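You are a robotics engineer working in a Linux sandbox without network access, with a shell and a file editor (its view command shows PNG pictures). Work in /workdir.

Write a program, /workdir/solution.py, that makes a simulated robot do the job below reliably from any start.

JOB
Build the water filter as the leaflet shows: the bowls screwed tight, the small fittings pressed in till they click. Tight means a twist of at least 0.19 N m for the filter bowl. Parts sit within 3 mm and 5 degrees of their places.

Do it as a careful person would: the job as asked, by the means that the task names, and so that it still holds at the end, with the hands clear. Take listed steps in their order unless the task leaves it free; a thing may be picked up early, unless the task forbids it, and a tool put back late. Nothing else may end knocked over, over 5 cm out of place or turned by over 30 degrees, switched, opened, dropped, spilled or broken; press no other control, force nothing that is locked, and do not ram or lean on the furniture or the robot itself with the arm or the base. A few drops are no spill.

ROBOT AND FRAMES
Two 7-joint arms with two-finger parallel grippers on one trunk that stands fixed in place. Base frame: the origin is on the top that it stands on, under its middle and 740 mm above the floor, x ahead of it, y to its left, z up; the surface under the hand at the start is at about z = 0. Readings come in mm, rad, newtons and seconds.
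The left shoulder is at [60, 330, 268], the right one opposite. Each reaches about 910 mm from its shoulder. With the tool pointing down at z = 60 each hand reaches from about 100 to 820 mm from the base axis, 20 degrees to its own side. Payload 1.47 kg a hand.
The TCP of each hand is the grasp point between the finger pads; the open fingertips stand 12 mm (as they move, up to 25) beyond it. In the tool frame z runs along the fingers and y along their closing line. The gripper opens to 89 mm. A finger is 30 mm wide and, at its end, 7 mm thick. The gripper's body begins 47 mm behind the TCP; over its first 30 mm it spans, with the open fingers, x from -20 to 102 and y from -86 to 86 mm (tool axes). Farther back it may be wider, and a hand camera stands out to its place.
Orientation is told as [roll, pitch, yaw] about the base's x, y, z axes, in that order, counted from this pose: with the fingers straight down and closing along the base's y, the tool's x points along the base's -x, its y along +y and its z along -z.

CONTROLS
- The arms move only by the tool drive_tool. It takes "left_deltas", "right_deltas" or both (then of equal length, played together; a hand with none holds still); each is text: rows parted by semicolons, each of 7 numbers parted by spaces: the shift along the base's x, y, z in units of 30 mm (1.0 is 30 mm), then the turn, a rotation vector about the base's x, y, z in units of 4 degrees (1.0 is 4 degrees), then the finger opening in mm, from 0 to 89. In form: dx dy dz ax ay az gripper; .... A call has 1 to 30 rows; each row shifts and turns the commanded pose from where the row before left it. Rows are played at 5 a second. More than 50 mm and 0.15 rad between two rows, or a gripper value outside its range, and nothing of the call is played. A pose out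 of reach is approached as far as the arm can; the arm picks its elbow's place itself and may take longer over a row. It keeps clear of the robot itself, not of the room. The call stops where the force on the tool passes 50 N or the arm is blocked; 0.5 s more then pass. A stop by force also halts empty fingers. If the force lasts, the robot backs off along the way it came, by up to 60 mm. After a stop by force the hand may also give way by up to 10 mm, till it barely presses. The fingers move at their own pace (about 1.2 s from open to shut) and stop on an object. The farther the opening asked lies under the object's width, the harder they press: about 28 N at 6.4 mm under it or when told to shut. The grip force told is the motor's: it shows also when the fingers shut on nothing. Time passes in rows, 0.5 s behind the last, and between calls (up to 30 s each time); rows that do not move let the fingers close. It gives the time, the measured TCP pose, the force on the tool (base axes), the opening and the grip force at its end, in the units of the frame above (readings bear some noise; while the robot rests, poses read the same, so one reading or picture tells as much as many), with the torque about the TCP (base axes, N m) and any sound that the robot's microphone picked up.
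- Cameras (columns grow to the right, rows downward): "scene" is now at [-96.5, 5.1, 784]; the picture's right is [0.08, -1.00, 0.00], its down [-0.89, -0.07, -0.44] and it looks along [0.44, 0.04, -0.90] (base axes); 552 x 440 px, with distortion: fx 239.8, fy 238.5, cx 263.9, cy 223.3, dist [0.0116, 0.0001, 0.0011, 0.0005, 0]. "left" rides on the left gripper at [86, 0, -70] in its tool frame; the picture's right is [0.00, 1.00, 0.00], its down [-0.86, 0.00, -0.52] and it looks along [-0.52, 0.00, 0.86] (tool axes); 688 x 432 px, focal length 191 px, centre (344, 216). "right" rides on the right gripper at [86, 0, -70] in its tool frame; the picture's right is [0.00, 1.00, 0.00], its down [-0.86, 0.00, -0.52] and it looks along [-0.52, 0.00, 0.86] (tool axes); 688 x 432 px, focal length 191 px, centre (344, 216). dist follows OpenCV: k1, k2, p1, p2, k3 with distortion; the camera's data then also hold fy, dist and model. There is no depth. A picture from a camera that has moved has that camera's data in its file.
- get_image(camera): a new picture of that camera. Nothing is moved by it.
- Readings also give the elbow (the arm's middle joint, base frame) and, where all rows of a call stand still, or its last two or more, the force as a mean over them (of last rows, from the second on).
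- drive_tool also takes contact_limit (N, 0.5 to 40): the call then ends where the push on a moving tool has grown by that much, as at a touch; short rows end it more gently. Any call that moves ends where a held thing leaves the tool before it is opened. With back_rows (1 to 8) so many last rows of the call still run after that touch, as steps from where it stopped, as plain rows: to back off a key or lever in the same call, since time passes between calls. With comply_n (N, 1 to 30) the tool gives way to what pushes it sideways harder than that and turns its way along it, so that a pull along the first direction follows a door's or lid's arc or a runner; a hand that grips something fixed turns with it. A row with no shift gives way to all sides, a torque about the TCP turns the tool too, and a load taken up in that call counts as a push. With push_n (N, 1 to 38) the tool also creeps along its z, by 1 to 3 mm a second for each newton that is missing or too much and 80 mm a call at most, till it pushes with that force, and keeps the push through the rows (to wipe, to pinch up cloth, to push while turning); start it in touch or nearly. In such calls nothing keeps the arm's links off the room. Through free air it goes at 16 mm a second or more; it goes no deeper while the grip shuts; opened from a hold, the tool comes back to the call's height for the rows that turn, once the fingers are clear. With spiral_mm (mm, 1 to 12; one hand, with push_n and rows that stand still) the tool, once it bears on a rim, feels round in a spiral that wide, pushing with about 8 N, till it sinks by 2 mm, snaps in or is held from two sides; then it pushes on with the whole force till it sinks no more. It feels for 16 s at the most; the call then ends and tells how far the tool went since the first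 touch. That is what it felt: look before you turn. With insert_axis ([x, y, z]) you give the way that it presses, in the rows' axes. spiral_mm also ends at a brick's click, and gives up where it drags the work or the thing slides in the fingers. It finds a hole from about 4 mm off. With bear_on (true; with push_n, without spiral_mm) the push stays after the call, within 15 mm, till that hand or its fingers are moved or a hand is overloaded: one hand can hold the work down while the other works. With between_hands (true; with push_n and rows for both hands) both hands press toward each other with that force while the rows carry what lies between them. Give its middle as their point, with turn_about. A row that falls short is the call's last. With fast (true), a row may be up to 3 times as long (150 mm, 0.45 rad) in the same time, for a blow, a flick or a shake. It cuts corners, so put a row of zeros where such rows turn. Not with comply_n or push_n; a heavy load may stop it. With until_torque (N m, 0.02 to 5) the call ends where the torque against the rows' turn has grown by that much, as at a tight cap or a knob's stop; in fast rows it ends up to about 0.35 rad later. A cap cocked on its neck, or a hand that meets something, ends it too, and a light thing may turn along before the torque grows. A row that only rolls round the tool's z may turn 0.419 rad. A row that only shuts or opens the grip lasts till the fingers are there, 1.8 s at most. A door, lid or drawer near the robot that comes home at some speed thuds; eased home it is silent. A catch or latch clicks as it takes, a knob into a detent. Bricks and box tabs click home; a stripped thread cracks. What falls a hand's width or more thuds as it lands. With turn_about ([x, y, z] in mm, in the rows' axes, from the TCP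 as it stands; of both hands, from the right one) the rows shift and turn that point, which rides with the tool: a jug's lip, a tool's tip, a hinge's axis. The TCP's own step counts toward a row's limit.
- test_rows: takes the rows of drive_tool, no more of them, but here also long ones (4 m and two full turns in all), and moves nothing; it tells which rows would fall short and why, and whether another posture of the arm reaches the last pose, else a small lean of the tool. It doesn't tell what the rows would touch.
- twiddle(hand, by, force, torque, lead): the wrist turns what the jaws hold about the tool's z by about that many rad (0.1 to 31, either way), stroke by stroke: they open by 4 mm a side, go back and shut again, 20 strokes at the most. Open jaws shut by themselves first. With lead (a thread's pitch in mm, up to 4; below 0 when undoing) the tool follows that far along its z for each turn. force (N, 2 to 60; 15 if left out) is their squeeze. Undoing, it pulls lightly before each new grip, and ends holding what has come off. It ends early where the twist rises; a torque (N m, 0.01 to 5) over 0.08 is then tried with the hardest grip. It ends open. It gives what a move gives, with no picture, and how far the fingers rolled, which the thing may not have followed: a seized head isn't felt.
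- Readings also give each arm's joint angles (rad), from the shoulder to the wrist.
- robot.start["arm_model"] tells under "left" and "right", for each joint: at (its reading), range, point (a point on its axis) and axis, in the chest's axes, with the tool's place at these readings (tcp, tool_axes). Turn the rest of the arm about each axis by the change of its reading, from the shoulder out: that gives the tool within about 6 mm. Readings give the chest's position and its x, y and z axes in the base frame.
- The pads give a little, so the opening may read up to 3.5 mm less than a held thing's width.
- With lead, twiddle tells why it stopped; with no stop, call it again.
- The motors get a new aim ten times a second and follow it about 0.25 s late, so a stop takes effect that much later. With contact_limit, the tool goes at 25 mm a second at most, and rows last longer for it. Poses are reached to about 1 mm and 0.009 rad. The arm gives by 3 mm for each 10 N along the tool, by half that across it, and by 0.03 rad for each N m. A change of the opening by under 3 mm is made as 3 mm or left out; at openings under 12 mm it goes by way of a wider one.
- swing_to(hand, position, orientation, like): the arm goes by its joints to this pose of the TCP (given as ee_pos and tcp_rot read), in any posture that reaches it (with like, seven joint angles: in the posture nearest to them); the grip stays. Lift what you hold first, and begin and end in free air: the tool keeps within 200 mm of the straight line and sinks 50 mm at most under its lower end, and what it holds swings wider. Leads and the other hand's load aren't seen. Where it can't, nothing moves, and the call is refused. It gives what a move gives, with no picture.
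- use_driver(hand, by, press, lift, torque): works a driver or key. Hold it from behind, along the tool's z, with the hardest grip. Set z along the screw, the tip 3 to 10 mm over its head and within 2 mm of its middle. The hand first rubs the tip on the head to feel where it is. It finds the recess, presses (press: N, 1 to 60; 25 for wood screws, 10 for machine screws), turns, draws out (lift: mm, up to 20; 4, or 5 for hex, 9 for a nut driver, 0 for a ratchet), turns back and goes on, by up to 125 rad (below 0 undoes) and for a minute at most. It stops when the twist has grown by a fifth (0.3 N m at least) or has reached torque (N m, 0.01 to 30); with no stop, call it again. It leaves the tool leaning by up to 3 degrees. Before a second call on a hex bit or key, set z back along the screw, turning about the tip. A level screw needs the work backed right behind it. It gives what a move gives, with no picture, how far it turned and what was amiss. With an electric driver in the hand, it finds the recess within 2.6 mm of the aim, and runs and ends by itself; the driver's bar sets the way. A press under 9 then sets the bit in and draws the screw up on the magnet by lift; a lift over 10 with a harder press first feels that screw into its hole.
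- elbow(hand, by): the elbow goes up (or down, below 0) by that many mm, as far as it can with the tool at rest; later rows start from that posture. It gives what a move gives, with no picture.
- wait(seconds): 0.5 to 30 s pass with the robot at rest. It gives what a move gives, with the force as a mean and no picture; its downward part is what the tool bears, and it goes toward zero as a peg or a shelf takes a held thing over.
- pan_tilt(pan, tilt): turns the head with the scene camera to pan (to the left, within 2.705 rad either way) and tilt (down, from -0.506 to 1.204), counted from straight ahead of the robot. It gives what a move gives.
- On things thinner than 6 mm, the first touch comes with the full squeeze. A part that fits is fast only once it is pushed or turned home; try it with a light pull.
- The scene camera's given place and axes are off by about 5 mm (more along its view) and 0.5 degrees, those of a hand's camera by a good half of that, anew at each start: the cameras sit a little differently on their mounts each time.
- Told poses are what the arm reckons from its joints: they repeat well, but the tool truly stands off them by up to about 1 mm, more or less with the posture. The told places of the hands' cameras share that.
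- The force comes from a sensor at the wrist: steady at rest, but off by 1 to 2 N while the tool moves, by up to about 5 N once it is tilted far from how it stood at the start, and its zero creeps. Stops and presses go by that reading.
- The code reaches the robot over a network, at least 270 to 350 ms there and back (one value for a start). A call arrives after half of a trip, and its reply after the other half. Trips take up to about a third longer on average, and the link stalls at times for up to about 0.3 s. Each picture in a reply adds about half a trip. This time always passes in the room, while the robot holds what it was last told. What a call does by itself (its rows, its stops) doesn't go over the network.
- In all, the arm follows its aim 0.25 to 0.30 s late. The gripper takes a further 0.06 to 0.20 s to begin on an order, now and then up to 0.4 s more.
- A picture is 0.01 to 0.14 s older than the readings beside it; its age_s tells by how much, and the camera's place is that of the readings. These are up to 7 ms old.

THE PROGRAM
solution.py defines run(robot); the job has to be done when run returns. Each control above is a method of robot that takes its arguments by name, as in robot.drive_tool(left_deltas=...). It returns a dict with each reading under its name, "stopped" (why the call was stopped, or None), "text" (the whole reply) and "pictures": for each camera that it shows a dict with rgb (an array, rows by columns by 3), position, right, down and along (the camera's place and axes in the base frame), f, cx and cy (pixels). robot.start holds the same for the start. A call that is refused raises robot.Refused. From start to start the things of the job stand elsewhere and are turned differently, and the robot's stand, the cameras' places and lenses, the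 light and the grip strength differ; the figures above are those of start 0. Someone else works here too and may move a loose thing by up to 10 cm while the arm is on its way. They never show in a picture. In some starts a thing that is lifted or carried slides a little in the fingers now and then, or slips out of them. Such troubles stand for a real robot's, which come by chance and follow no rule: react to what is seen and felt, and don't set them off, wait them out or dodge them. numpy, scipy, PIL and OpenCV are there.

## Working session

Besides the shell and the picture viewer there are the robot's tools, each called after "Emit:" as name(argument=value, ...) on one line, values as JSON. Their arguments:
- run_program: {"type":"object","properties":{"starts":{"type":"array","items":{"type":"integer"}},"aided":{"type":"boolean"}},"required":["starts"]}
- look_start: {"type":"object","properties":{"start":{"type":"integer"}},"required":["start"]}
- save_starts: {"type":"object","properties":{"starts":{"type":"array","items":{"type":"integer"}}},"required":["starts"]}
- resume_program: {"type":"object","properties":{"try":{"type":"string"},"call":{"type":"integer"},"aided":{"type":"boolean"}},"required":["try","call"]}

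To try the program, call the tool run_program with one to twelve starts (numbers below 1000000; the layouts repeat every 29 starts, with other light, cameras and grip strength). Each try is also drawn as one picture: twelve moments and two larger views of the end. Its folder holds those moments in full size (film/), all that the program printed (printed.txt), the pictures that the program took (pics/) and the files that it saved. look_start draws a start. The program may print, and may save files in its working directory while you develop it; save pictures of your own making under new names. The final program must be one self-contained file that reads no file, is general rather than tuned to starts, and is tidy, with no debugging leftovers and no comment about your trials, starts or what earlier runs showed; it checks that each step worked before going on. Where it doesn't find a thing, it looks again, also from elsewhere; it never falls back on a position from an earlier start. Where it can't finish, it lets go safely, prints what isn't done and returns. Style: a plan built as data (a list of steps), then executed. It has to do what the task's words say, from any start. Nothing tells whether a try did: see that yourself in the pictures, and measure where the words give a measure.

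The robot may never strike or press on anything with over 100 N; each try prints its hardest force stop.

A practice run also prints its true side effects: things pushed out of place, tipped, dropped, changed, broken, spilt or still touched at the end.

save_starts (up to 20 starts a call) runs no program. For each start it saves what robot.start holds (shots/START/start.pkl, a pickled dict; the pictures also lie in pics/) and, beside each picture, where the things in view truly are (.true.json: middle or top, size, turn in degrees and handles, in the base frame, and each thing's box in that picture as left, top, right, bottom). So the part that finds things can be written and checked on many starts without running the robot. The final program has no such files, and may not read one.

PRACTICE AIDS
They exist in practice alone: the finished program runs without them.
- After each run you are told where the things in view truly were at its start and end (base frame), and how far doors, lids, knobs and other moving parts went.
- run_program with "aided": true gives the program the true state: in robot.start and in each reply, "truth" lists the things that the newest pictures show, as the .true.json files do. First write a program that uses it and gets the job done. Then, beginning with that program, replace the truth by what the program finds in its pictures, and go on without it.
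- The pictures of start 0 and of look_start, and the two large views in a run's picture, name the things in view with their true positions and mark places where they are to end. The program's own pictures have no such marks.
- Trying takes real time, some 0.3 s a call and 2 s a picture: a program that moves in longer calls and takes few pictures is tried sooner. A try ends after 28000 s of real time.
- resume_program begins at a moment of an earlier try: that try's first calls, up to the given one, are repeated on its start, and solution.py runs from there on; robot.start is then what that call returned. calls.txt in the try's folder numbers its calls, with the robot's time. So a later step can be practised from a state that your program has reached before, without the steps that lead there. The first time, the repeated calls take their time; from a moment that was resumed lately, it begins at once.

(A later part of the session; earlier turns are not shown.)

```bash
cd /workdir; cat src/i_job.py; cat src/b_robot.py
```

```text
# ---------------------------------------------------------------------------------------------------- the job

# The leaflet's steps; those that share a stage may be taken in any order. Places are in the frame of the filter's base.
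Step = namedtuple("Step", "stage name kind place fitting finish", defaults=[None])
PLAN = [
    Step(1, "black cartridge", CARTRIDGES[BLACK], (*SEATS[BLACK], 44), ON_A_PEG),
    Step(1, "white cartridge", CARTRIDGES[WHITE], (*SEATS[WHITE], 44), ON_A_PEG),
    Step(1, "orange cartridge", CARTRIDGES[ORANGE], (*SEATS[ORANGE], 44), ON_A_PEG),
    Step(2, "middle bowl", BOWL, (*SEATS[BLACK], 40), ON_A_THREAD, Fitter.screw_tight),
    Step(3, "left bowl", BOWL, (*SEATS[WHITE], 40), ON_A_THREAD, Fitter.screw_tight),
    Step(4, "right bowl", BOWL, (*SEATS[ORANGE], 40), ON_A_THREAD, Fitter.screw_tight),
    Step(5, "flush stopper", STOPPER, (*RED_SOCKET, 34), IN_A_SOCKET),
    Step(6, "inlet elbow", ELBOW, (*BLUE_SOCKET, 34), IN_A_SOCKET),
    Step(7, "flow knob", KNOB, (*KNOB_SHAFT, 38), ON_A_SHAFT),
    Step(8, "spout", SPOUT, (*SPOUT_SOCKET, 34), IN_A_HOLE, Fitter.press_spout),
]
SEARCH_ORDER = (BOWL, CARTRIDGES[ORANGE], KNOB, STOPPER, ELBOW, CARTRIDGES[BLACK], CARTRIDGES[WHITE], SPOUT)
TURNS_PER_STEP = 20


def still_open(bench, steps):
    return [step for step in steps if not any(part.kind is step.kind and part.seat is not None
                                              and np.allclose(part.seat[:2, 3], step.place[:2]) for part in bench.parts)]


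def next_move(fitter, choices):
    """The move that brings one of the choices (step, part, seat) nearer, if need be by setting a part aside."""
    body, bench = fitter.body, fitter.bench
    for margin, (step, part, seat) in product((1.0, 0.0), choices):
        for other in bench.leaning_on(part):
            if move := Planner(body, bench, other, margin).aside():
                return step, other, move
        if move := Planner(body, bench, part, margin).towards(seat):
            return step, part, move
    step, part, seat = choices[0]
    others = [other for other in bench.loose() if other is not part and other.pose is not None]
    at_seat, at_part = ([other for other in others if other.kind.shape.at(other.pose).distance(point, 100.0) < 70]
                        for point in (seat[:3, 3], apply(part.pose, [part.kind.middle])[0]))
    for other in at_seat + [part] + at_part:
        planner = Planner(body, bench, other, 0.0)
        if move := planner.aside() or planner.nudge():
            return step, other, move
    raise Trouble(f"no way to take the {part.name} was found")


def advance(fitter, steps):
    """Makes one move for one of the steps."""
    bench = fitter.bench
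    for part in bench.loose():
        if part.kind is steps[0].kind is SPOUT and part.pose is not None:
            fitter.inspect(part)
    choices = [(step, part, bench.base @ pose(step.place)) for step in steps
               for part in bench.loose() if part.kind is step.kind and part.pose is not None]
    if not choices:
        raise Trouble(f"the {steps[0].name} was not found")
    choices.sort(key=lambda choice: (steps.index(choice[0]), np.linalg.norm((choice[1].pose - choice[2])[:3, 3])))
    step, part, seat = choices[0]
    if not part.stands_at(seat) or (step.fitting.clicks and not part.clicked):
        step, part, move = next_move(fitter, choices)
        final = np.linalg.norm(move.goal[:3, 3] - apply(bench.base, [step.place])) < 1
        note("move", part=part, move=move, final=final)
        if not move.width:
            return fitter.push_aside(part, move)
        fitter.carry_out(part, move, step.fitting if final else IN_A_HOLE if bench.in_holder(move.goal) else ON_A_TOP)
        if not final:
            fitter.recheck(part, move.hand.look())
            return
        fitter.confirm(part, pose(step.place), step.fitting)
    if step.finish:
        step.finish(fitter, part)
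    part.seat = pose(step.place - THREAD_LENGTH * (step.kind is BOWL) * Z)
    bench.put_base(bench.base)


def work_through(fitter, plan):
    """Works at the first stage with open steps till all are done or the turns for a stage are used up."""
    turns = Counter(step.stage for step in plan * TURNS_PER_STEP)
    while (steps := still_open(fitter.bench, plan)) and turns[stage := steps[0].stage]:
        turns[stage] -= 1
        try:
            note("state", fitter=fitter)
            if fitter.in_doubt:
                fitter.survey()
            else:
                advance(fitter, [step for step in steps if step.stage == stage])
        except Trouble as trouble:
            print(f"Trying again: {trouble}.")
            note("trouble", text=str(trouble))
            fitter.recover()


def run(robot):
    parts = [Part("bowl" if step.kind is BOWL else step.name, step.kind) for step in PLAN]
    fitter = Fitter(robot, sorted(parts, key=lambda part: SEARCH_ORDER.index(part.kind)))
    note("begin", fitter=fitter)
    work_through(fitter, PLAN)
    fitter.stand_clear()
    missing = [step.name for step in still_open(fitter.bench, PLAN)]
    print(f"Not done: {', '.join(missing)}." if missing else "The filter is built.")
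    note("end", fitter=fitter)
# ---------------------------------------------------------------------------------------------------- the robot's build

TOOL_DOWN = np.diag([-1.0, 1.0, -1.0])
OPEN = 89.0
CAMERA_MOUNT = pose((86, 0, -70), np.column_stack([Y, (-0.85592, 0, -0.51712), (-0.51712, 0, 0.85592)]))
MAST = post(0, 45, 52) + block((-75, 65), (-30, 30), (45, 160)) + rod((0, 0, 150), (-110, 0, 800), 38)

# Balls (link, x, y, z, radius) that cover the right arm standing straight up; the left one is its mirror image.
ARM_BALLS = np.array([
    (0, 0, 0, 265, 56), (1, 0, 70, 268, 58), (1, 0, 80, 320, 55), (1, 0, 65, 375, 55), (1, 0, 20, 410, 55),
    (1, 0, 0, 460, 52), (2, 10, 0, 510, 54), (2, 52, 15, 561, 54), (3, 52, -65, 561, 52), (3, 20, -70, 610, 52),
    (3, -15, -55, 655, 52), (3, -25, -10, 690, 50), (3, -25, 0, 735, 46), (4, -25, 0, 780, 46), (4, -25, -25, 820, 48),
    (4, -25, -52, 860, 46), (4, -25, -55, 903, 46), (5, -25, 0, 903, 48), (5, -63, 0, 903, 48), (5, -101, 0, 895, 46),
    (5, -65, 0, 935, 44), (5, -101, 0, 940, 45), (5, -101, 0, 980, 43)], float)
UPPER_ARM, FOREARM, WRIST = ARM_BALLS[:, 0] <= 2, ARM_BALLS[:, 0] >= 4, ARM_BALLS[:, 0] >= 5
SEEDS = np.array([(side * a, -0.5, -side * b, 2.1, -side * c, 1.3, 0) for side in (-1, 1) for a, b, c in
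                  ((0.1, 0.1, 0), (0.6, 0.5, 0.3), (1.3, 0.9, 0.7), (0.3, 0.9, -0.8), (0, 0, 1.6))])
# The hand out to the side and the shoulder's bulge turned away from the work.
PARKED = np.array([-2.7, -0.1, 1.0, 1.95, 0.1, 1.55, 0])
# Balls (x, y, z, radius) that cover a gripper at any opening, in the tool frame.
HAND_BALLS = np.array([(0, 0, 0, 30), (0, 0, -130, 50), (92, 0, -75, 27), (55, 0, -106, 18), (-38, 0, -102, 37)]
                      + [(x, side * y, z, radius) for side in (-1, 1) for x, y, z, radius in
                         ((12, 51, 11, 16), (-12, 51, 11, 16), (0, 52, -15, 24), (0, 66, -48, 28), (0, 36, -90, 44))], float)
# The robot keeps its grippers out of these cylinders (low, high, radius) round the foot of each arm.
GUARDS = ((0, 15, 63), (15, 250, 72), (22, 110, 79), (35, 95, 84))


def hand_clearance(tools, obstacles):
    """How far the gripper, at any opening, keeps from the obstacles at each of its poses."""
    return (obstacles.distance(apply(tools, HAND_BALLS[:, :3]), 110.0) - HAND_BALLS[:, 3]).min(-1)


def tool_turn(roll=0.0, pitch=0.0, yaw=0.0):
    return Rotation.from_euler("xyz", [roll, pitch, yaw]).as_matrix() @ TOOL_DOWN


def fingertip(gap):
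    """How far the fingertips stand beyond the TCP at this opening."""
    return np.sqrt(55.0 ** 2 - (gap / 2 - 9) ** 2) - 29.9


def pads(gap):
    """The ends of the fingers in the tool frame."""
    tip, half = fingertip(gap), gap / 2
    return joined(block((-15, 15), (side * half, side * (half + 7.5)), (tip - 38, tip), BLACK)
                  + block((-11, 11), (side * (half + 7), side * (half + 13)), (tip - 40, tip - 9), BLACK) for side in (-1, 1))


def finger_links(gap):
    tip, half = fingertip(gap), gap / 2
    crank = np.arcsin((half - 9) / 55) + 0.41
    pieces = []
    for side in (-1, 1):
        root, bend = (0, side * (half + 11), tip - 44), (0, side * (half + 22), tip - 56)
        knee = (0, side * (35 + 50 * np.sin(crank)), -91 + 50 * np.cos(crank))
        pieces += [rod(np.add(root, 17 * X), np.subtract(root, 17 * X), 8, BLACK), rod(root, (0, side * 20, -76), 9, BLACK),
                   rod(root, bend, 8, BLACK), rod(bend, knee, 8, BLACK), rod(knee, (0, side * 35, -91), 8, BLACK)]
    return joined(pieces)


def fingers(gap):
    return pads(gap) + finger_links(gap)


# The open fingertips as the hand's camera sees them; they tell where the camera truly sits.
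OPEN_TIPS = joined(block((-13.27, 13.27), (side * 44.21, side * 46.21), (-25, 10.83), BLACK)
                   + block((-14.44, 14.44), (side * 46.21, side * 52.65), (-26, 12.25), BLACK)
                   + block((-14.44, 14.44), (side * 50.21, side * 53.56), (-26, 0), BLACK) for side in (-1, 1))
PALM = joined([block((-20, 20), (-50, 50), (-80, -47)), block((-29, 29), (-51, 51), (-115, -70)), post(-160, -105, 43),
               block((-57, -28), (-19, 19), (-135, -79)), rod((82, 0, -88), (34, 0, -120), 8),
               block((-14, 14), (-16, 16), (-26, 0)).at(pose((85, 0, -69), CAMERA_MOUNT[:3, :3] @ rot(Z * np.pi / 2)))])


@cache
def hand_body(shut, wide):
    """Clustered balls over the gripper as its fingers move between two openings, with an allowance round the palm."""
    tips, palm, beads = pads(shut).skin(10.0), PALM.skin(17.0), finger_links(wide).beads()
    tips, palm = np.vstack([pads(wide).skin(10.0), tips[tips[:, 2] > fingertip(shut) - 1]]), palm[PALM.distance(palm) > -0.5]
    return (clustered(np.vstack([tips, beads[:, :3]]), np.r_[np.zeros(len(tips)), beads[:, 3] + 2], 70.0)
            + clustered(palm, 7.0, 110.0))


class Arm:
    """Kinematics of one arm, for many postures (n, 7) at once."""

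    def __init__(self, model, chest):
        self.zero = np.array(model["at"])
        self.low, self.high = np.array(model["range"]).T
        self.points = apply(chest, model["point"])
        self.axes = unit(np.array(model["axis"]) @ chest[:3, :3].T)
        self.tool = chest @ pose(model["tcp"], np.array(model["tool_axes"]).T)
        self.foot = self.points[0] * (1, 1, 0)
        self.column = post(0, 250, 54, at=self.foot[:2]) + post(0, 45, 66, at=self.foot[:2])
        self.guard = joined(post(*size, at=self.foot[:2]) for size in GUARDS)
        self.skews = np.array([cross(axis, np.eye(3)).T for axis in self.axes])
        self.ball_links = ARM_BALLS[:, 0].astype(int)
        back = inverse(self.links(np.zeros((1, 7)))[0])[self.ball_links]
        upright = ARM_BALLS[:, 1:4] * (1, np.sign(self.axes[0, 2]), 1) + self.foot
        self.ball_places = apply(back, upright[:, None])[:, 0]

    def links(self, joints):
        """How each link is displaced (n, 7, 4, 4) from the model's posture."""
        by = (joints - self.zero)[..., None, None]
        turns = np.eye(3) + np.sin(by) * self.skews + (1 - np.cos(by)) * (self.skews @ self.skews)
        frames = pose(self.points - (turns @ self.points[..., None])[..., 0], turns)
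        for k in range(1, 7):
            frames[:, k] = frames[:, k - 1] @ frames[:, k]
        return frames

    def tools(self, joints):
        return self.links(joints)[:, 6] @ self.tool

    def balls(self, joints):
        frames = self.links(joints)[:, self.ball_links]
        return (frames[..., :3, :3] @ self.ball_places[..., None])[..., 0] + frames[..., :3, 3]

    def solids(self, joints):
        """The arm and its gripper in one posture, roughly."""
        middles = np.vstack([self.balls(joints[None])[0], apply(self.tools(joints[None])[0], HAND_BALLS[:, :3])])
        radii = np.r_[ARM_BALLS[:, 4], HAND_BALLS[:, 3]]
        return Solids(pose(middles), radii[:, None] * (1, 1, 0.85), radii > 0, 0 * radii, 0 * radii + UNKNOWN)

    def clearance(self, joints, obstacles, with_hand=False):
        """For each posture, how far the arm, and the gripper if asked, keep from the obstacles and from each other."""
        balls, tools = self.balls(joints), self.tools(joints)
        gaps = (obstacles.distance(np.swapaxes(balls[:, ~UPPER_ARM], 0, 1), 110.0).T - ARM_BALLS[~UPPER_ARM, 4]).min(1)
        if with_hand:
            gaps = np.minimum(gaps, hand_clearance(tools, obstacles))
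        outer, radii = np.concatenate([balls[:, WRIST], apply(tools, HAND_BALLS[:, :3])], 1), np.r_[ARM_BALLS[WRIST, 4], HAND_BALLS[:, 3]]
        apart = np.linalg.norm(outer[:, :, None] - balls[:, None, UPPER_ARM], axis=3) - radii[:, None] - ARM_BALLS[UPPER_ARM, 4]
        return np.minimum(gaps, apart.min((1, 2)) - 3)

    def _correction(self, joints, targets):
        """The least change of the joints that takes the tool to the targets, and how far off it is in mm."""
        frames = self.links(joints)
        tool = frames[:, 6] @ self.tool
        axes = (frames[..., :3, :3] @ self.axes[..., None])[..., 0]
        points = (frames[..., :3, :3] @ self.points[..., None])[..., 0] + frames[..., :3, 3]
        rates = np.concatenate([cross(axes, tool[:, None, :3, 3] - points) / 300, axes], 2)
        left = targets[..., :3, :3] @ np.swapaxes(tool[:, :3, :3], 1, 2)
        sine = (left[:, [2, 0, 1], [1, 2, 0]] - left[:, [1, 2, 0], [2, 0, 1]]) / 2
        angle = np.arctan2(np.linalg.norm(sine, axis=1), (np.trace(left, axis1=1, axis2=2) - 1) / 2)
        error = np.concatenate([(targets[..., :3, 3] - tool[:, :3, 3]) / 300, unit(sine) * angle[:, None]], 1)
        gram = np.swapaxes(rates, 1, 2) @ rates + 1e-4 * np.eye(6)
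        return (rates @ np.linalg.solve(gram, error[..., None]))[..., 0], 300 * np.linalg.norm(error, axis=1)

    def room(self, joints):
        """The least distance of any joint from its stops."""
        return np.minimum(joints - self.low, self.high - joints).min(-1)

    def postures(self, targets):
        """Postures, with the elbow swung to various sides, that reach the targets, and the number of each one's target."""
        which = np.repeat(np.arange(len(targets)), len(SEEDS))
        aims, joints = np.asarray(targets)[which], np.tile(SEEDS, (len(targets), 1))
        reach = aims[:, :3, 3] - 200 * aims[:, :3, 2] - self.foot
        joints[:, 0] += np.arctan2(reach[:, 1], reach[:, 0]) * self.axes[0, 2]
        errors = np.full(len(joints), np.inf)
        for _ in range(24):
            busy = errors > 0.5
            if not busy.any():
                break
            some = joints[busy]
            seen = np.einsum("ni,nij->nj", aims[busy, :3, 0], self.tools(some)[:, :3, :2])
            some[:, 6] += np.arctan2(seen[:, 1], seen[:, 0]) * np.sign(self.axes[6] @ self.tool[:3, 2])
            change, errors[busy] = self._correction(some, aims[busy])
            some += change * np.minimum(1, 0.4 / np.maximum(np.abs(change).max(1, keepdims=True), 1e-9))
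            some[:, :6] = np.clip(some[:, :6], self.low[:6] + 0.15, self.high[:6] - 0.15)
            joints[busy] = some
        joints[:, 6] = (joints[:, 6] + np.pi) % (2 * np.pi) - np.pi
        found = (errors < 1) & (self.room(joints) > 0.08)
        return joints[found], which[found]

    def follow(self, joints, path):
        """The postures (n, m, 7) that the arm passes along m poses, and whether it can follow from each start."""
        passed, fine = [], np.ones(len(joints), bool)
        for target in path:
            before = joints
            for _ in range(2):
                change, error = self._correction(joints, target)
                joints = joints + np.clip(change, -0.5, 0.5)
            room = self.room(joints)
            fine &= (error < 12) & (np.abs(joints - before).max(1) < 0.45)
            fine &= (room > 0.06) | (room >= self.room(before) - 1e-3)
            passed.append(joints)
            if not fine.any():
                break
        return np.stack(passed, 1), fine

    def awkwardness(self, wrists):
        """A quick guess at the strain from where the wrist is."""
        near, far = np.linalg.norm((wrists - self.foot)[..., :2], axis=-1), np.linalg.norm(wrists - self.foot - 268 * Z, axis=-1)
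        return (np.interp(near, (140, 210, 250, 350), (2.0, 1.0, 0.5, 0.0), left=np.inf)
                + np.interp(far, (660, 715), (0.0, 0.6), right=np.inf))

    def strain(self, joints):
        """How awkward postures are: near their stops, or with the elbow swung far over."""
        cramped = np.maximum(0.5 - self.room(joints), 0) * 4
        return cramped + 0.25 * np.abs(joints[..., 2]) + 0.15 * np.abs(joints[..., 4]) + np.maximum(-joints[..., 1] - 1.2, 0)


def arms_of(readings):
    chest = pose(readings["chest position"], np.array(readings["chest axes"]).T)
    return {hand: Arm(readings["arm_model"][hand], chest) for hand in HANDS}
```

```bash
cd /workdir; cat runs/024_start125/brief.txt | cut -c1-260 | head -120; cat dev/rec.py; cat dev/near.sh
```

```text
[36] SURVEY 8 base [196.  -14.8   8. ] leaflet True | bowl err[ 0.5 -0.7 -0. ] tilt90/90 | bowl err[-0.7  0.1 -0.1] tilt90/90 | bowl err[-0.4 -0.2 -0.4] tilt0/0 | orange err[-0.7  0.3  0.1] tilt0/0 | flow k err[-0.5 -0.  -0. ] tilt0/0 | flush  err[ 1.1 -0.2 -1
[36] MOVE black cartridge right 0>0@-92 cam up w 35.0 [130. 194.   8.] -> [196. -12.  52.] final t69 cpu21
[40]   recheck  0.94/107 [ 0.3 -0.6  0. ][-0.4 -0.1 -0. ] err[ 0.4 -0.6  0.1] tilt1/0
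[40]   round flush stopper 0.95/52 [ 0.5 -0.4  0. ][-0.1  0.5  0.2] err[ 1.6 -0.7 -1.1] tilt90/90
[40]   round inlet elbow 0.94/78 [ 0.5 -0.8 -0.1][ 0.1 -0.  -1.2] err[ 1.  -0.5 -0.3] tilt90/90
[44]   recheck  0.95/128 [ 0.2 -0.3  0.1][-0.4 -0.  -0. ] err[ 0.5 -0.9  0.2] tilt0/0
[47]   grip gap 35.1 off [0.3 0.4 0.8] F [-0.2  0.3  0.3]
[51]   in_hand 0.40/183 0.40/183 [ 0.5 -0.2  0.6][-0.  -1.4 -0. ] err[-0.3 -0.8 18.7] tilt1/2
[60]   in_hand2 0.42/225 0.94/235 [-0.5 -0.2 20.6][ 0.1  1.1 -0. ] err[-0.7  0.1 -1.4] tilt1/2
[64]   sight 0.82/710 [-0.2 -1.2 -0.1][ 0.   0.  -0.1]
[68]   in_hand 0.98/166 0.98/166 [-0.  -0.2 -0.2][ 0. -1.  0.] err[-1.  -0.3 -1.1] tilt1/1
[68]   sight 0.81/731 [ 0.2 -1.2 -0.2][-0.   0.  -0.1]
[71]   down [-0.3  0.4 -0.7] F [-0.4  2.7  0. ] gap 34.4 []
[76]   sight 0.84/812 [ 0.2 -1.3 -0. ][ 0.   0.  -0.1]
[76]   confirm  0.93/70 [-0.2 -0.3 -0.1][ 0.1  0.  -0. ] err[-0.  -1.3 -0. ] tilt0/0
[76] MOVE white cartridge left 15>15@-45 cam low w 35.0 [ 199. -229.    8.] -> [196.  72.  52.] final t158 cpu24
[89]   recheck  0.92/114 [1.2 0.5 0.3][ 0.2  1.2 -2.5] err[0.5 0.3 0.4] tilt1/0
[89]   round bowl 0.73/309 [ 0.9  0.1 -0.2][ 0.5 -0.1 -0. ] err[ 0.5 -0.1 -0.6] tilt1/0
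[89]   round orange cartridge 0.96/127 [1.8 0.2 0.3][ 0.3 -0.3 -0. ] err[1.1 0.5 0.4] tilt0/0
[89]   round spout 0.82/74 [-0.2 -0.9  0.3][ 0.7 -0.4 -0.3] err[ 0.3 -0.2 -1.3] tilt5/5 yaw-1
[93]   recheck  0.91/135 [ 0.3 -0.3  0.3][1.7 1.6 0.1] err[0.8 0.1 0.4] tilt2/0
[96]   grip gap 34.8 off [ 0.  -0.4 -0.7] F [-0.4  0.3  0.3]
[98] TROUBLE the left hand has lost what it held
[138] SURVEY 8 base [196.  -14.8   8. ] leaflet True | bowl err[ 0.7 -0.7 -0. ] tilt90/90 | bowl err[-0.5 -0.1 -0.1] tilt90/90 | bowl err[-0.3 -0.2 -0.4] tilt0/0 | orange err[-0.3  0.   0.1] tilt0/0 | flow k err[-0.2  0.1  0. ] tilt0/0 | flush  err[ 1.2 -0.3 -
[138] MOVE orange cartridge left 15>15@75 cam low w 35.0 [ 205. -304.    8.] -> [196. -97.  52.] final t279 cpu44
[148]   recheck  0.96/112 [ 0.8  0.3 -0.1][0.3 0.1 0.4] err[0.5 0.3 0. ] tilt0/0
[148]   round bowl 0.90/238 [ 0.7  0.5 -0.2][0.3 0.7 0.1] err[ 0.2  0.4 -0.2] tilt89/90
[148]   round bowl 0.66/136 [ 0.1  0.1 -0.4][-0.4 -0.1  0. ] err[-0.2 -0.1 -0.8] tilt0/0
[148]   round white cartridge 0.88/89 [ 1.2 -0.1  0.2][ 0.3  0.5 -0. ] err[1.  0.6 0.3] tilt97/97
[152]   recheck  0.97/135 [0.1 0.6 0. ][-0.3  0.   0. ] err[0.6 1.  0.1] tilt0/0
[155]   grip gap 34.8 off [ 0.7 -0.3 -0.3] F [-0.1  0.2  0.5]
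[159]   in_hand 0.87/197 0.87/197 [0.1 0.  0.7][-0.1 -0.5  0. ] err[ 0.9  1.2 -1.1] tilt0/0
[159]   sight 0.84/570 [ 0.5  0.3 -0.2][ 0.   0.  -0.1]
[163]   in_hand 0.85/176 0.85/176 [ 0.3 -0.   0.6][-0.  -0.5  0. ] err[ 0.4  1.4 -1. ] tilt0/0
[163]   sight 0.77/556 [ 0.6  0.5 -0.4][ 0.   0.  -0.2]
[166]   down [ 0.2 -0.3 -0.1] F [0.2 0.3 1.1] gap 34.8 []
[171]   sight 0.80/387 [ 0.7  0.1 -0. ][ 0.  0. -0.]
[171]   confirm  0.96/79 [ 0.  -0.2  0.7][-0.1  0.   0. ] err[0.7 1.  0.8] tilt0/0
[171] MOVE bowl left 0>0@-90 cam up w 56.0 [342.  26.  36.] -> [455. 282.  28.] via t359 cpu52
[176]   recheck  0.90/243 [ 0.3  0.2 -0. ][0.2 0.4 0.2] err[ 1.   0.5 -0.1] tilt90/90
[176]   round flow knob 0.93/54 [ 0.3  0.4 -0.3][-0.6  0.5 -0. ] err[ 0.2  0.4 -0.3] tilt1/0
[176]   round spout 0.52/59 [0.3 0.3 0.1][ 0.5 -0.4 -0.2] err[ 0.1  0.6 -0.9] tilt6/6 yaw-1
[180]   recheck  0.87/287 [ 0.2 -0.   0. ][ 0.2  0.4 -0.2] err[ 1.3  0.5 -0. ] tilt90/90
[183]   grip gap 55.7 off [0.6 0.4 0.1] F [-0.1  0.   0.5]
[187]   in_hand 0.85/485 0.85/485 [ 0.2 -0.   0.2][ 0.  -0.5 -0. ] err[ 0.2  0.1 -0.6] tilt89/89
[191]   in_hand 0.81/487 0.81/487 [0.2 0.1 0.1][ 0.  -0.6 -0. ] err[-0.1 -0.3  0.2] tilt90/90
[194]   down [ 0.2 -0.6  0.2] F [-0.2  0.   0.5] gap 55.7 []
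[199]   recheck  0.96/244 [ 5.   0.6 -0.1][ 0.1 -0.   0. ] err[-0.7  0.2 -1. ] tilt90/90
[199] TROUBLE no way to take the white cartridge was found
[238] SURVEY 8 base [195.9 -15.    8. ] leaflet True | bowl err[-0.8 -0.1 -1. ] tilt90/90 | bowl err[-0.4 -0.1 -0. ] tilt90/90 | bowl err[-0.1 -0.3 -0.4] tilt0/0 | flow k err[-0.3 -0.1  0. ] tilt0/0 | flush  err[ 1.2 -0.4 -1.1] tilt90/90 | inlet  err[ 0.5  0. 
[238] TROUBLE no way to take the white cartridge was found
[268] SURVEY 8 base [196.  -14.9   8. ] leaflet True | bowl err[-0.8  0.1 -1. ] tilt90/90 | bowl err[-0.5 -0.  -0. ] tilt90/90 | bowl err[-0.1 -0.1 -0.4] tilt0/0 | flow k err[-0.4  0.   0. ] tilt0/0 | flush  err[ 1.4 -0.4 -1.1] tilt90/90 | inlet  err[ 0.6  0.1
[268] TROUBLE no way to take the white cartridge was found
[298] SURVEY 8 base [196. -15.   8.] leaflet True | bowl err[-0.8 -0.1 -1. ] tilt90/90 | bowl err[-0.6 -0.1 -0. ] tilt90/90 | bowl err[-0.3 -0.1 -0.4] tilt0/0 | flow k err[-0.3 -0.1  0. ] tilt0/0 | flush  err[ 1.8 -0.5 -1.1] tilt90/90 | inlet  err[ 1.1 -0.1 -0
[298] TROUBLE no way to take the white cartridge was found
[328] SURVEY 8 base [195.5 -14.7   8. ] leaflet True | bowl err[-1.   0.2 -1. ] tilt90/90 | bowl err[-0.8 -0.  -0. ] tilt90/90 | bowl err[-0.5 -0.2 -0.4] tilt0/0 | flow k err[-0.6  0.2  0. ] tilt0/0 | flush  err[ 0.9 -0.  -1.1] tilt90/90 | inlet  err[ 0.4  0.5
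[328] TROUBLE no way to take the white cartridge was found
[358] SURVEY 8 base [195.7 -14.9   8. ] leaflet True | bowl err[-0.8 -0.1 -1. ] tilt90/90 | bowl err[-0.5 -0.1 -0.1] tilt90/90 | bowl err[-0.2 -0.3 -0.4] tilt0/0 | flow k err[-0.5  0.   0. ] tilt0/0 | flush  err[ 1.6 -0.4 -1.1] tilt90/90 | inlet  err[ 0.9 -0.1
[358] TROUBLE no way to take the white cartridge was found
[358] ABORT too many troubles
import sys,pickle,glob,json,os,re
sys.path.insert(0,'/workdir/dev')
import numpy as np, cv2
import sol
from sol import *
import harness
def pics(run):
    calls=[int(l.split()[0]) for l in open(f'{run}/log.txt') if ' get_image ' in l[:24]]
    files=sorted((f for f in glob.glob(f'{run}/pics/*.png') if not os.path.basename(f).startswith('000_')),key=lambda f:int(os.path.basename(f).split('_')[0]))
    return dict(zip(calls[-len(files):],files))
def picture(f):
    d=json.load(open(f[:-4]+'.json')); d['rgb']=cv2.imread(f)[...,::-1].copy(); return d
def notes(run):
    out=[]; f=open(f'{run}/notes.pkl','rb')
    while True:
        try: out.append(pickle.load(f))
        except EOFError: return out
from data import show,tile
def run_dir(r): return glob.glob(f'/workdir/runs/{r}')[0]
def bench_of(st):
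    steps=PLAN
    parts=sorted([Part("bowl" if s.kind is BOWL else s.name,s.kind) for s in steps],key=lambda p:SEARCH_ORDER.index(p.kind))
    b=Bench(parts); b.base,b.board,b.leaflet=st['base'],st['board'],st['leaflet']
    for p,d in zip(parts,st['parts']): vars(p).update(d)
    return b
def view_of(run,n,frame,robot):
    p=picture(pics(run)[n]); p['n']=n; return View(p,frame,Solids(*robot))
def cases(r,what=None,ns=None):
    run=run_dir(r)
    for k in notes(run):
        if k['what']=='survey' or (what and k['what'] not in what) or (ns and k['n'] not in ns): continue
        b=bench_of(k['state']); k['bench']=b; k['p']=None if k['part'] is None else b.parts[k['part']]; k['run']=run
        k['mk']=lambda k=k:view_of(run,k['n'],k['frame'],k['robot'])
        yield k
class Dummy:
    class Refused(Exception): pass
    def __init__(s,start): s.start=start
def fitter_at(r,n):
    st=pickle.load(open(f'{run_dir(r)}/state_{n}.pkl','rb')); b=bench_of(st)
    f=Fitter(Dummy(st['readings']),b.parts); harness.restore(f,st); return f
def describe(m):
    if m is None: return 'None'
    A,B=m.start@m.grasp,m.goal@m.grasp
    return '%s %.0f>%.0f@%.0f cam %s w%.0f %s -> %s'%(m.hand.name,np.arccos(-A[2,2].clip(-1,1))/DEG,np.arccos(-B[2,2].clip(-1,1))/DEG,np.arctan2(-B[1,2],-B[0,2])/DEG,'up' if A[2,0]>0 else 'low',m.width,m.start[:3,3].round(),m.goal[:3,3].round())
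def choices_of(f):
    b=f.bench; steps=still_open(b,PLAN); steps=[s for s in steps if s.stage==steps[0].stage]
    c=[(step,part,b.base@pose(step.place)) for step in steps for part in b.loose() if part.kind is step.kind and part.pose is not None]
    return sorted(c,key=lambda c:(steps.index(c[0]),np.linalg.norm((c[1].pose-c[2])[:3,3])))
#!/bin/bash
# near.sh run-prefix : unusual lines
for d in /workdir/runs/$1_*; do echo "== ${d##*/}"; awk '/MOVE/{m=$3" "$4" "$5" "$6} /TROUBLE|spiral|in_hand2|LOST|NONE|pop/{print substr($0,1,125) " <" m ">"}' $d/brief.txt; done
```

```bash
cd /workdir; ls runs/024_start125 runs/024_start125/film; cat dev/t_pics.py; sed -n 96,100p runs/024_start125/log.txt | cut -c1-400; cat src/f_bench.py
```

```text
runs/024_start125:
brief.txt
calls.txt
film
film.png
log.txt
notes.pkl
pics
printed.txt
sol_copy.py
solution.py
state_0.pkl
state_138.pkl
state_171.pkl
state_199.pkl
state_201.pkl
state_238.pkl
state_268.pkl
state_298.pkl
state_328.pkl
state_358.pkl
state_36.pkl
state_76.pkl
state_98.pkl

runs/024_start125/film:
00_0s.png
01_30s.png
02_64s.png
03_107s.png
04_135s.png
05_170s.png
06_228s.png
07_300s.png
08_372s.png
09_478s.png
10_670s.png
11_801s.png
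import sys,glob,os,cv2,numpy as np
# t_pics.py run t0 t1 cols [crop]
run=f'/workdir/runs/{sys.argv[1]}'; t0,t1,cols=float(sys.argv[2]),float(sys.argv[3]),int(sys.argv[4])
calls=[l.split() for l in open(run+'/calls.txt') if 'get_image' in l]
files=sorted((f for f in glob.glob(run+'/pics/*.png') if not os.path.basename(f).startswith('000_')),key=lambda f:int(os.path.basename(f).split('_')[0]))
ims=[]
for c,f in zip(calls,files):
    if t0<=float(c[1])<=t1:
        im=cv2.imread(f); im=cv2.resize(im[60:340,204:484],(280,280)) if len(sys.argv)>5 else cv2.resize(im,None,fx=.55,fy=.55,interpolation=cv2.INTER_AREA)
        cv2.putText(im,f'{c[0]} t{c[1]} {f[-9:-4]}',(3,14),0,.5,(0,255,255),1); ims.append(im)
ims+=[0*ims[0]]*(-len(ims)%cols)
cv2.imwrite('/tmp/m.png',np.vstack([np.hstack(ims[i:i+cols]) for i in range(0,len(ims),cols)])); print(len(ims),len(calls),len(files))
80 t168 swing_to right  p[ 236.2 -665.6  249.4] r[ 10.7   9.8 -11.9] F[-0.8  0.1  0. ] M[-0.02, -0.11, -0.03] gap50.7/0.0 dq0.08 
81 t170 swing_to right  p[  35.  -714.6  268. ] r[ 14.7   9.8 -43.6] F[-0.8  0.   0.1] M[-0.01, -0.1, -0.04] gap50.7/0.1 dq0.11 
82 t172 swing_to left  p[257.3 645.4 275.4] r[  16.4  -17.4 -154.3] F[-0.2  0.3 -0.2] M[-0.02, -0.06, 0.04] gap88.7/0.1 dq0.04 
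83 t175 swing_to left  p[392.  469.4 280.5] r[ 17.3 -25.6 179.8] F[-0.4  0.1 -0.2] M[0.0, -0.08, 0.06] gap88.7/0.0 dq0.05 
84 t177 swing_to left  p[400.1 254.3 283.9] r[ 14.9 -35.  154.4] F[-0.5  0.1  0. ] M[-0.02, -0.08, 0.05] gap88.7/0.1 dq0.03 
# ---------------------------------------------------------------------------------------------------- what is known

ON_THE_TABLE = firmness((30, 30, 0.05), (0.0005, 0.0005, 0.2))
HOLDER_FLOOR, HOLDER_PIVOT = 9.5, 7 * Z
HOLDER_LEANS = np.vstack([np.zeros(3), 7 * DEG * yawed(UPRIGHT, 8) @ X])


@dataclass(eq=False)
class Part:
    """A part: its pose if that is known, its pose in the base's frame once it is mounted, and what has been learnt of it."""
    name: str
    kind: Kind
    pose: np.ndarray = None
    seat: np.ndarray = None
    clicked: bool = False
    screwed: float = 0.0
    missed: bool = False
    certain: bool = False
    doubted: list = field(default_factory=list)

    def doubts(self, place):
        """How often the part has turned out not to be in about this pose."""
        return sum(self.kind.apart(place, wrong) < 12 for wrong in self.doubted)

    def stands_at(self, seat):
        off = (apply(self.pose, [self.kind.middle]) - apply(seat, [self.kind.middle]))[0]
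        upright = abs(self.pose[2, 2]) if self.kind.reversible else self.pose[2, 2]
        return np.hypot(*off[:2]) < 4 and -11 < off[2] < 4 and upright > 0.99


class Bench:
    """Where the board, the base, the leaflet and the parts are, as last seen."""

    def __init__(self, parts):
        self.parts = parts
        self.board = self.base = self.leaflet = None

    def loose(self):
        return [part for part in self.parts if part.seat is None]

    def leaning_on(self, part):
        """The round parts that lie askew against this one, and might roll away without it."""
        askew = [other for other in self.loose() if other.pose is not None and other.kind.round and 0.04 < abs(other.pose[2, 2]) < 0.9]
        prop = part.kind.shape.at(part.pose)
        return [other for other in askew if other is not part and prop.distance(apply(other.pose, other.kind.skin)).min() < 4]

    def put_base(self, base):
        self.base = base
        for part in self.parts:
            if part.seat is not None:
                part.pose = base @ part.seat

    def solids(self, without=None):
        """All that is known, as it looks, but for the thing at the given pose."""
        fixed = [(TABLE, np.eye(4)), (BOARD_SHAPE, self.board), (BASE_SHAPE, self.base), (LEAFLET_SHAPE, self.leaflet)]
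        things = fixed + [(part.kind.shape, part.pose) for part in self.parts]
        return joined(shape.at(place) for shape, place in things if place is not None and place is not without)

    def obstacles(self, without=None, margin=1.0, flat=True):
        """All that must not be touched, loose things enlarged by a margin; flat takes in the table and the board."""
        things = [(HOLDER_POSTS.grown(margin), self.board), (WALL, self.board), (BASE_BULK, self.base),
                  (LEAFLET_BULK.grown(1 + 9 * margin), self.leaflet)] + [(TABLE, np.eye(4)), (BOARD_BULK, self.board)] * flat
        things += [(part.kind.shape.grown(margin * (3 if part.seat is None else 1)), part.pose) for part in self.parts if part is not without]
        return joined(shape.at(place) for shape, place in things if place is not None)

    def floor(self, places):
        """The height of the flat top under places."""
        height = np.zeros(places.shape[:-1])
        for frame, half, top in ((self.board, (130, 330), 8), (self.base, (48, 165), 40)):
            if frame is not None:
                height[(np.abs((places[..., :2] - frame[:2, 3]) @ frame[:2, :2]) < half).all(-1)] = top
        return height

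    def floors(self, spot=None):
        """The flat tops under the cells of the evidence, and NaN away from the spot or, without one, from the work."""
        cells = np.stack(np.meshgrid(*map(np.arange, Evidence.COUNT[:2]), indexing="ij"), -1)
        places = Evidence.CORNER[:2] + cells * Evidence.CELL[:2]
        if spot is not None:
            near = np.linalg.norm(places - spot[:2], axis=-1) < 90
        else:
            near = self.board is None or (np.abs((places - self.board[:2, 3]) @ self.board[:2, :2]) < (360, 560)).all(-1)
        return np.where(near, self.floor(places), np.nan)

    def holders(self, kind, leans=(np.zeros(3),)):
        """The poses in which a part of this kind would stand, or lean, in the board's holders."""
        turns, flat = [UPRIGHT] if kind.round else yawed(UPRIGHT, 24), shifted(self.board, -self.board[2, 3] * Z)
        return [flat @ pose((*place, HOLDER_FLOOR), turn) @ turned(np.eye(4), lean, HOLDER_PIVOT)
                for place, turn, lean in product(HOLDERS, turns, leans) if kind.fits_holder]

    def sockets(self, kind):
        """The poses in which a part of this kind would stand in the base's sockets."""
        places, turns = (RED_SOCKET, BLUE_SOCKET, SPOUT_SOCKET), yawed(UPRIGHT, 1 if kind.round else 24)
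        return [self.base @ pose((*place, 35), turn) for place, turn in product(places, turns) if kind.fits_holder]

    def in_holder(self, frame):
        return frame[2, 2] > 0.95 and HOLDER_POSTS.at(self.board).distance(frame[:3, 3] + HOLDER_PIVOT) < -3

    def rested(self, kind, frame):
        """The pose near this one in which the part would be at rest, or None where it must lean on something else."""
        if self.in_holder(frame):
            offsets = HOLDER_POSTS.at(self.board).frames[:, :3, 3] - apply(frame, [HOLDER_PIVOT])
            return shifted(frame, (*min(offsets[:, :2], key=np.linalg.norm), HOLDER_FLOOR - frame[2, 3]))
        centre, tilt = apply(frame, [kind.centre])[0], np.zeros(3)
        skin = apply(frame, kind.skin) - centre
        skin = skin[skin[:, 2] < skin[:, 2].min() + 22]
        for step in np.array([2.7, 0.9, 0.3, 0.1]) * DEG:
            tilts = tilt + step * np.array(list(product(range(-2, 3), range(-2, 3), [0])))
            points = skin @ np.swapaxes(rot(tilts), 1, 2)
            heights = (self.floor(points[..., :2] + centre[:2]) - points[..., 2]).max(1)
            best = (heights + 1.5 * np.linalg.norm(tilts, axis=1)).argmin()
            tilt, drop = tilts[best], centre[2] - heights[best]
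        return shifted(turned(frame, tilt, centre), -drop * Z) if abs(drop) < 5 and np.abs(tilt).max() < 7.9 * DEG else None

    def find_fixtures(self, evidence):
        """Finds the base, the board and the leaflet; those that are not seen stay as they were known."""
        views, mounted = evidence.views, joined(part.kind.shape.at(part.seat) for part in self.parts if part.seat is not None)
        marks = BASE_MARKS[mounted.distance(BASE_MARKS.frames[:, :3, 3]) > 5] + mounted[mounted.colours < CHROME]
        guesses = evidence.guesses(pattern_of(marks), yawed(UPRIGHT, 144), np.full(144, 8), 0 * self.floors(), count=2)
        self.put_base(self._best(BASE_SHAPE, self.base, guesses, views, 0.5))
        if self.base is None:
            return
        beige = cv2.morphologyEx((evidence.grid(BEIGE, [2])[..., 2] > 110).astype(np.uint8), cv2.MORPH_OPEN, np.ones((5, 5)))
        patches = [Evidence.CORNER[:2] + line[:, 0, ::-1] * Evidence.CELL[:2] for line in cv2.findContours(beige, cv2.RETR_EXTERNAL, 2)[0]]
        patches = [patch for patch in patches if np.linalg.norm(patch - self.base[:2, 3], axis=1).min() < 180]
        if patches:
            middle, _, angle = cv2.minAreaRect(np.concatenate(patches).astype(np.float32))
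            turn = min(yawed(rot(angle * DEG * Z), 4), key=lambda turn: angle_between(turn[:, 0], self.base[:3, 0]))
            self.board = self._best(BOARD_SHAPE, self.board, [pose((*middle, 0), turn)], views, 0.4)
        evidence.explain(BASE_FEATURES.at(self.base) + mounted[mounted.colours != GLASS].at(self.base))
        guesses = evidence.guesses(LEAFLET_PATTERN, yawed(UPRIGHT, 61, 1.2), np.zeros(61), self.floors(), count=3)
        self.leaflet = self._best(LEAFLET_SHAPE, self.leaflet, guesses, views, 0.3)
        if self.leaflet is not None:
            evidence.explain(LEAFLET_SHAPE.at(self.leaflet))

    def _best(self, shape, known, guesses, views, needed):
        fits = [fit(shape, guess, views, self.solids(known), ON_THE_TABLE, (10, 5, 3, 2), np.zeros(3))
                for guess in [known] * (known is not None) + guesses]
        best = max(fits, key=lambda one: one.match, default=None)
        return best.pose if best and best.match > needed else known

    def find_parts(self, evidence):
        """Finds the loose parts: first those that are still where they were, then the others, then any that has come off."""
        for part in self.loose():
            if part.pose is not None:
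                self._accept(part, self.refit(part, part.pose, evidence.views), evidence, part.kind.sure - 0.1)
        for part in self.loose():
            if part.pose is None:
                self._accept(part, self._search(part, evidence), evidence, 0.3)
        covered = [tuple(part.seat[:2, 3]) for part in self.parts if part.kind is BOWL and part.seat is not None]
        for part in self.parts:
            if part.seat is not None and tuple(part.seat[:2, 3]) not in covered and self.refit(part, part.pose, evidence.views).match < 0.3:
                if (found := self._search(part, evidence)) and found.match > part.kind.sure:
                    part.seat, part.clicked = None, False
                    self._accept(part, found, evidence, 0.0)

    def find_closely(self, part, evidence):
        """Finds a part anew in views from near by, also where it leans on something; if it is not there, it is lost."""
        others = joined(other.kind.shape.at(other.pose) for other in self.parts if other is not part and other.pose is not None)
        evidence.explain(BASE_FEATURES.at(self.base) + others[others.colours != GLASS])
        believed = part.pose
        self._accept(part, self._search(part, evidence, believed), evidence, 0.6 * part.kind.sure + 0.05)
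        part.certain = True
        part.doubted += [believed] * (part.pose is None)

    def _search(self, part, evidence, near=None):
        """The most likely fit of a part, anywhere or near a pose; poses that have been doubted count for less."""
        kind, views = part.kind, evidence.views
        floors = self.floors(None if near is None else apply(near, [kind.middle])[0])
        fits = [] if near is None else [self.refit(part, near, views)]
        upright = self.holders(kind, HOLDER_LEANS) + self.sockets(kind)
        for turns in (kind.rests,) if near is None else (kind.rests, kind.leans):
            guesses = evidence.guesses(kind.pattern, turns, [-kind.lowest(turn) for turn in turns], floors, upright, 14)
            for number, guess in enumerate(guesses):
                if number < 7 or all(one.match < kind.sure for one in fits):
                    found = self.refit(part, guess, views)
                    fits += [found] * self._in_view(part, found.pose, views)
            if any(one.match > kind.sure for one in fits):
                break
        if fits and kind.two_ended:
            fits.append(self.refit(part, kind.end_for_end(max(fits, key=lambda one: one.match).pose), views))
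        return max(fits, key=lambda one: one.match - 0.12 * part.doubts(one.pose), default=None)

    def _in_view(self, part, place, views):
        """Whether a part in this pose would be at least half open to one of the cameras."""
        points, scene = apply(place, part.kind.marks), self.solids(part.pose)
        return any((scene.cast(view.eye, points - view.eye)[0] > 0.98).mean() > 0.5 for view in best_views(views, points.mean(0)))

    def _accept(self, part, found, evidence, needed):
        shape = part.kind.shape
        part.pose = self.settle(part, found, evidence.views) if found and found.match > needed else None
        if part.pose is not None:
            if part.kind is KNOB:
                self._tell_ends_apart(part, evidence.views)
            part.certain = found.match > part.kind.sure - 0.05 and not part.doubts(part.pose)
            evidence.explain(shape[shape.colours != GLASS].at(part.pose))

    def _tell_ends_apart(self, knob, views):
        """Turns the knob's pose end for end where the views show the dark bore in its top, or none in its foot."""
        other_way, scene, ring = KNOB.end_for_end(knob.pose), self.solids(knob.pose), yawed(UPRIGHT, 8) @ X
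        against = 2 * (knob.doubts(knob.pose) - knob.doubts(other_way))
        for view, outward in product(views, (-1, 1)):
            face = apply(knob.pose, np.vstack([2.5 * ring, 8 * ring]) + (1 + outward) * KNOB.middle)
            facing = outward * knob.pose[:3, 2] @ unit(view.eye - face.mean(0))
            if facing > 0.4 and view.shows(face).all() and (scene + view.robot).cast(view.eye, face - view.eye)[0].min() > 1:
                inner, outer = view.sample(view.project(face)[0].reshape(2, -1, 2)).sum(2) + 0.1
                against += outward * facing * (np.log(np.median(outer) / inner.min()) - 0.2)
        if against > 0.12:
            knob.pose = other_way

    def refit(self, part, guess, views, firm=firmness((15, 15, 5), (0.15, 0.15, 0.4)), reaches=(6, 4, 2), pivot=None):
        """Fits a part near the guess."""
        if len(views) > 1:
            views = best_views(views, apply(guess, [part.kind.middle])[0])
        return fit(part.kind.shape, guess, views, self.solids(part.pose), firm, reaches, part.kind.middle if pivot is None else pivot)

    def settle(self, part, found, views):
        """The pose of a fit, put at rest where the views agree with that."""
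        rest = self.rested(part.kind, found.pose)
        if rest is None:
            return found.pose
        if self.in_holder(rest):
            again = self.refit(part, rest, views, firmness((1, 1, 0.05), (0.1, 0.1, 0.2)), (6, 4, 2), HOLDER_PIVOT)
        else:
            again = self.refit(part, rest, views, firmness((5, 5, 0.05), (0.002, 0.002, 0.2)), (4, 2))
        return again.pose if again.match > found.match - 0.25 else found.pose
```

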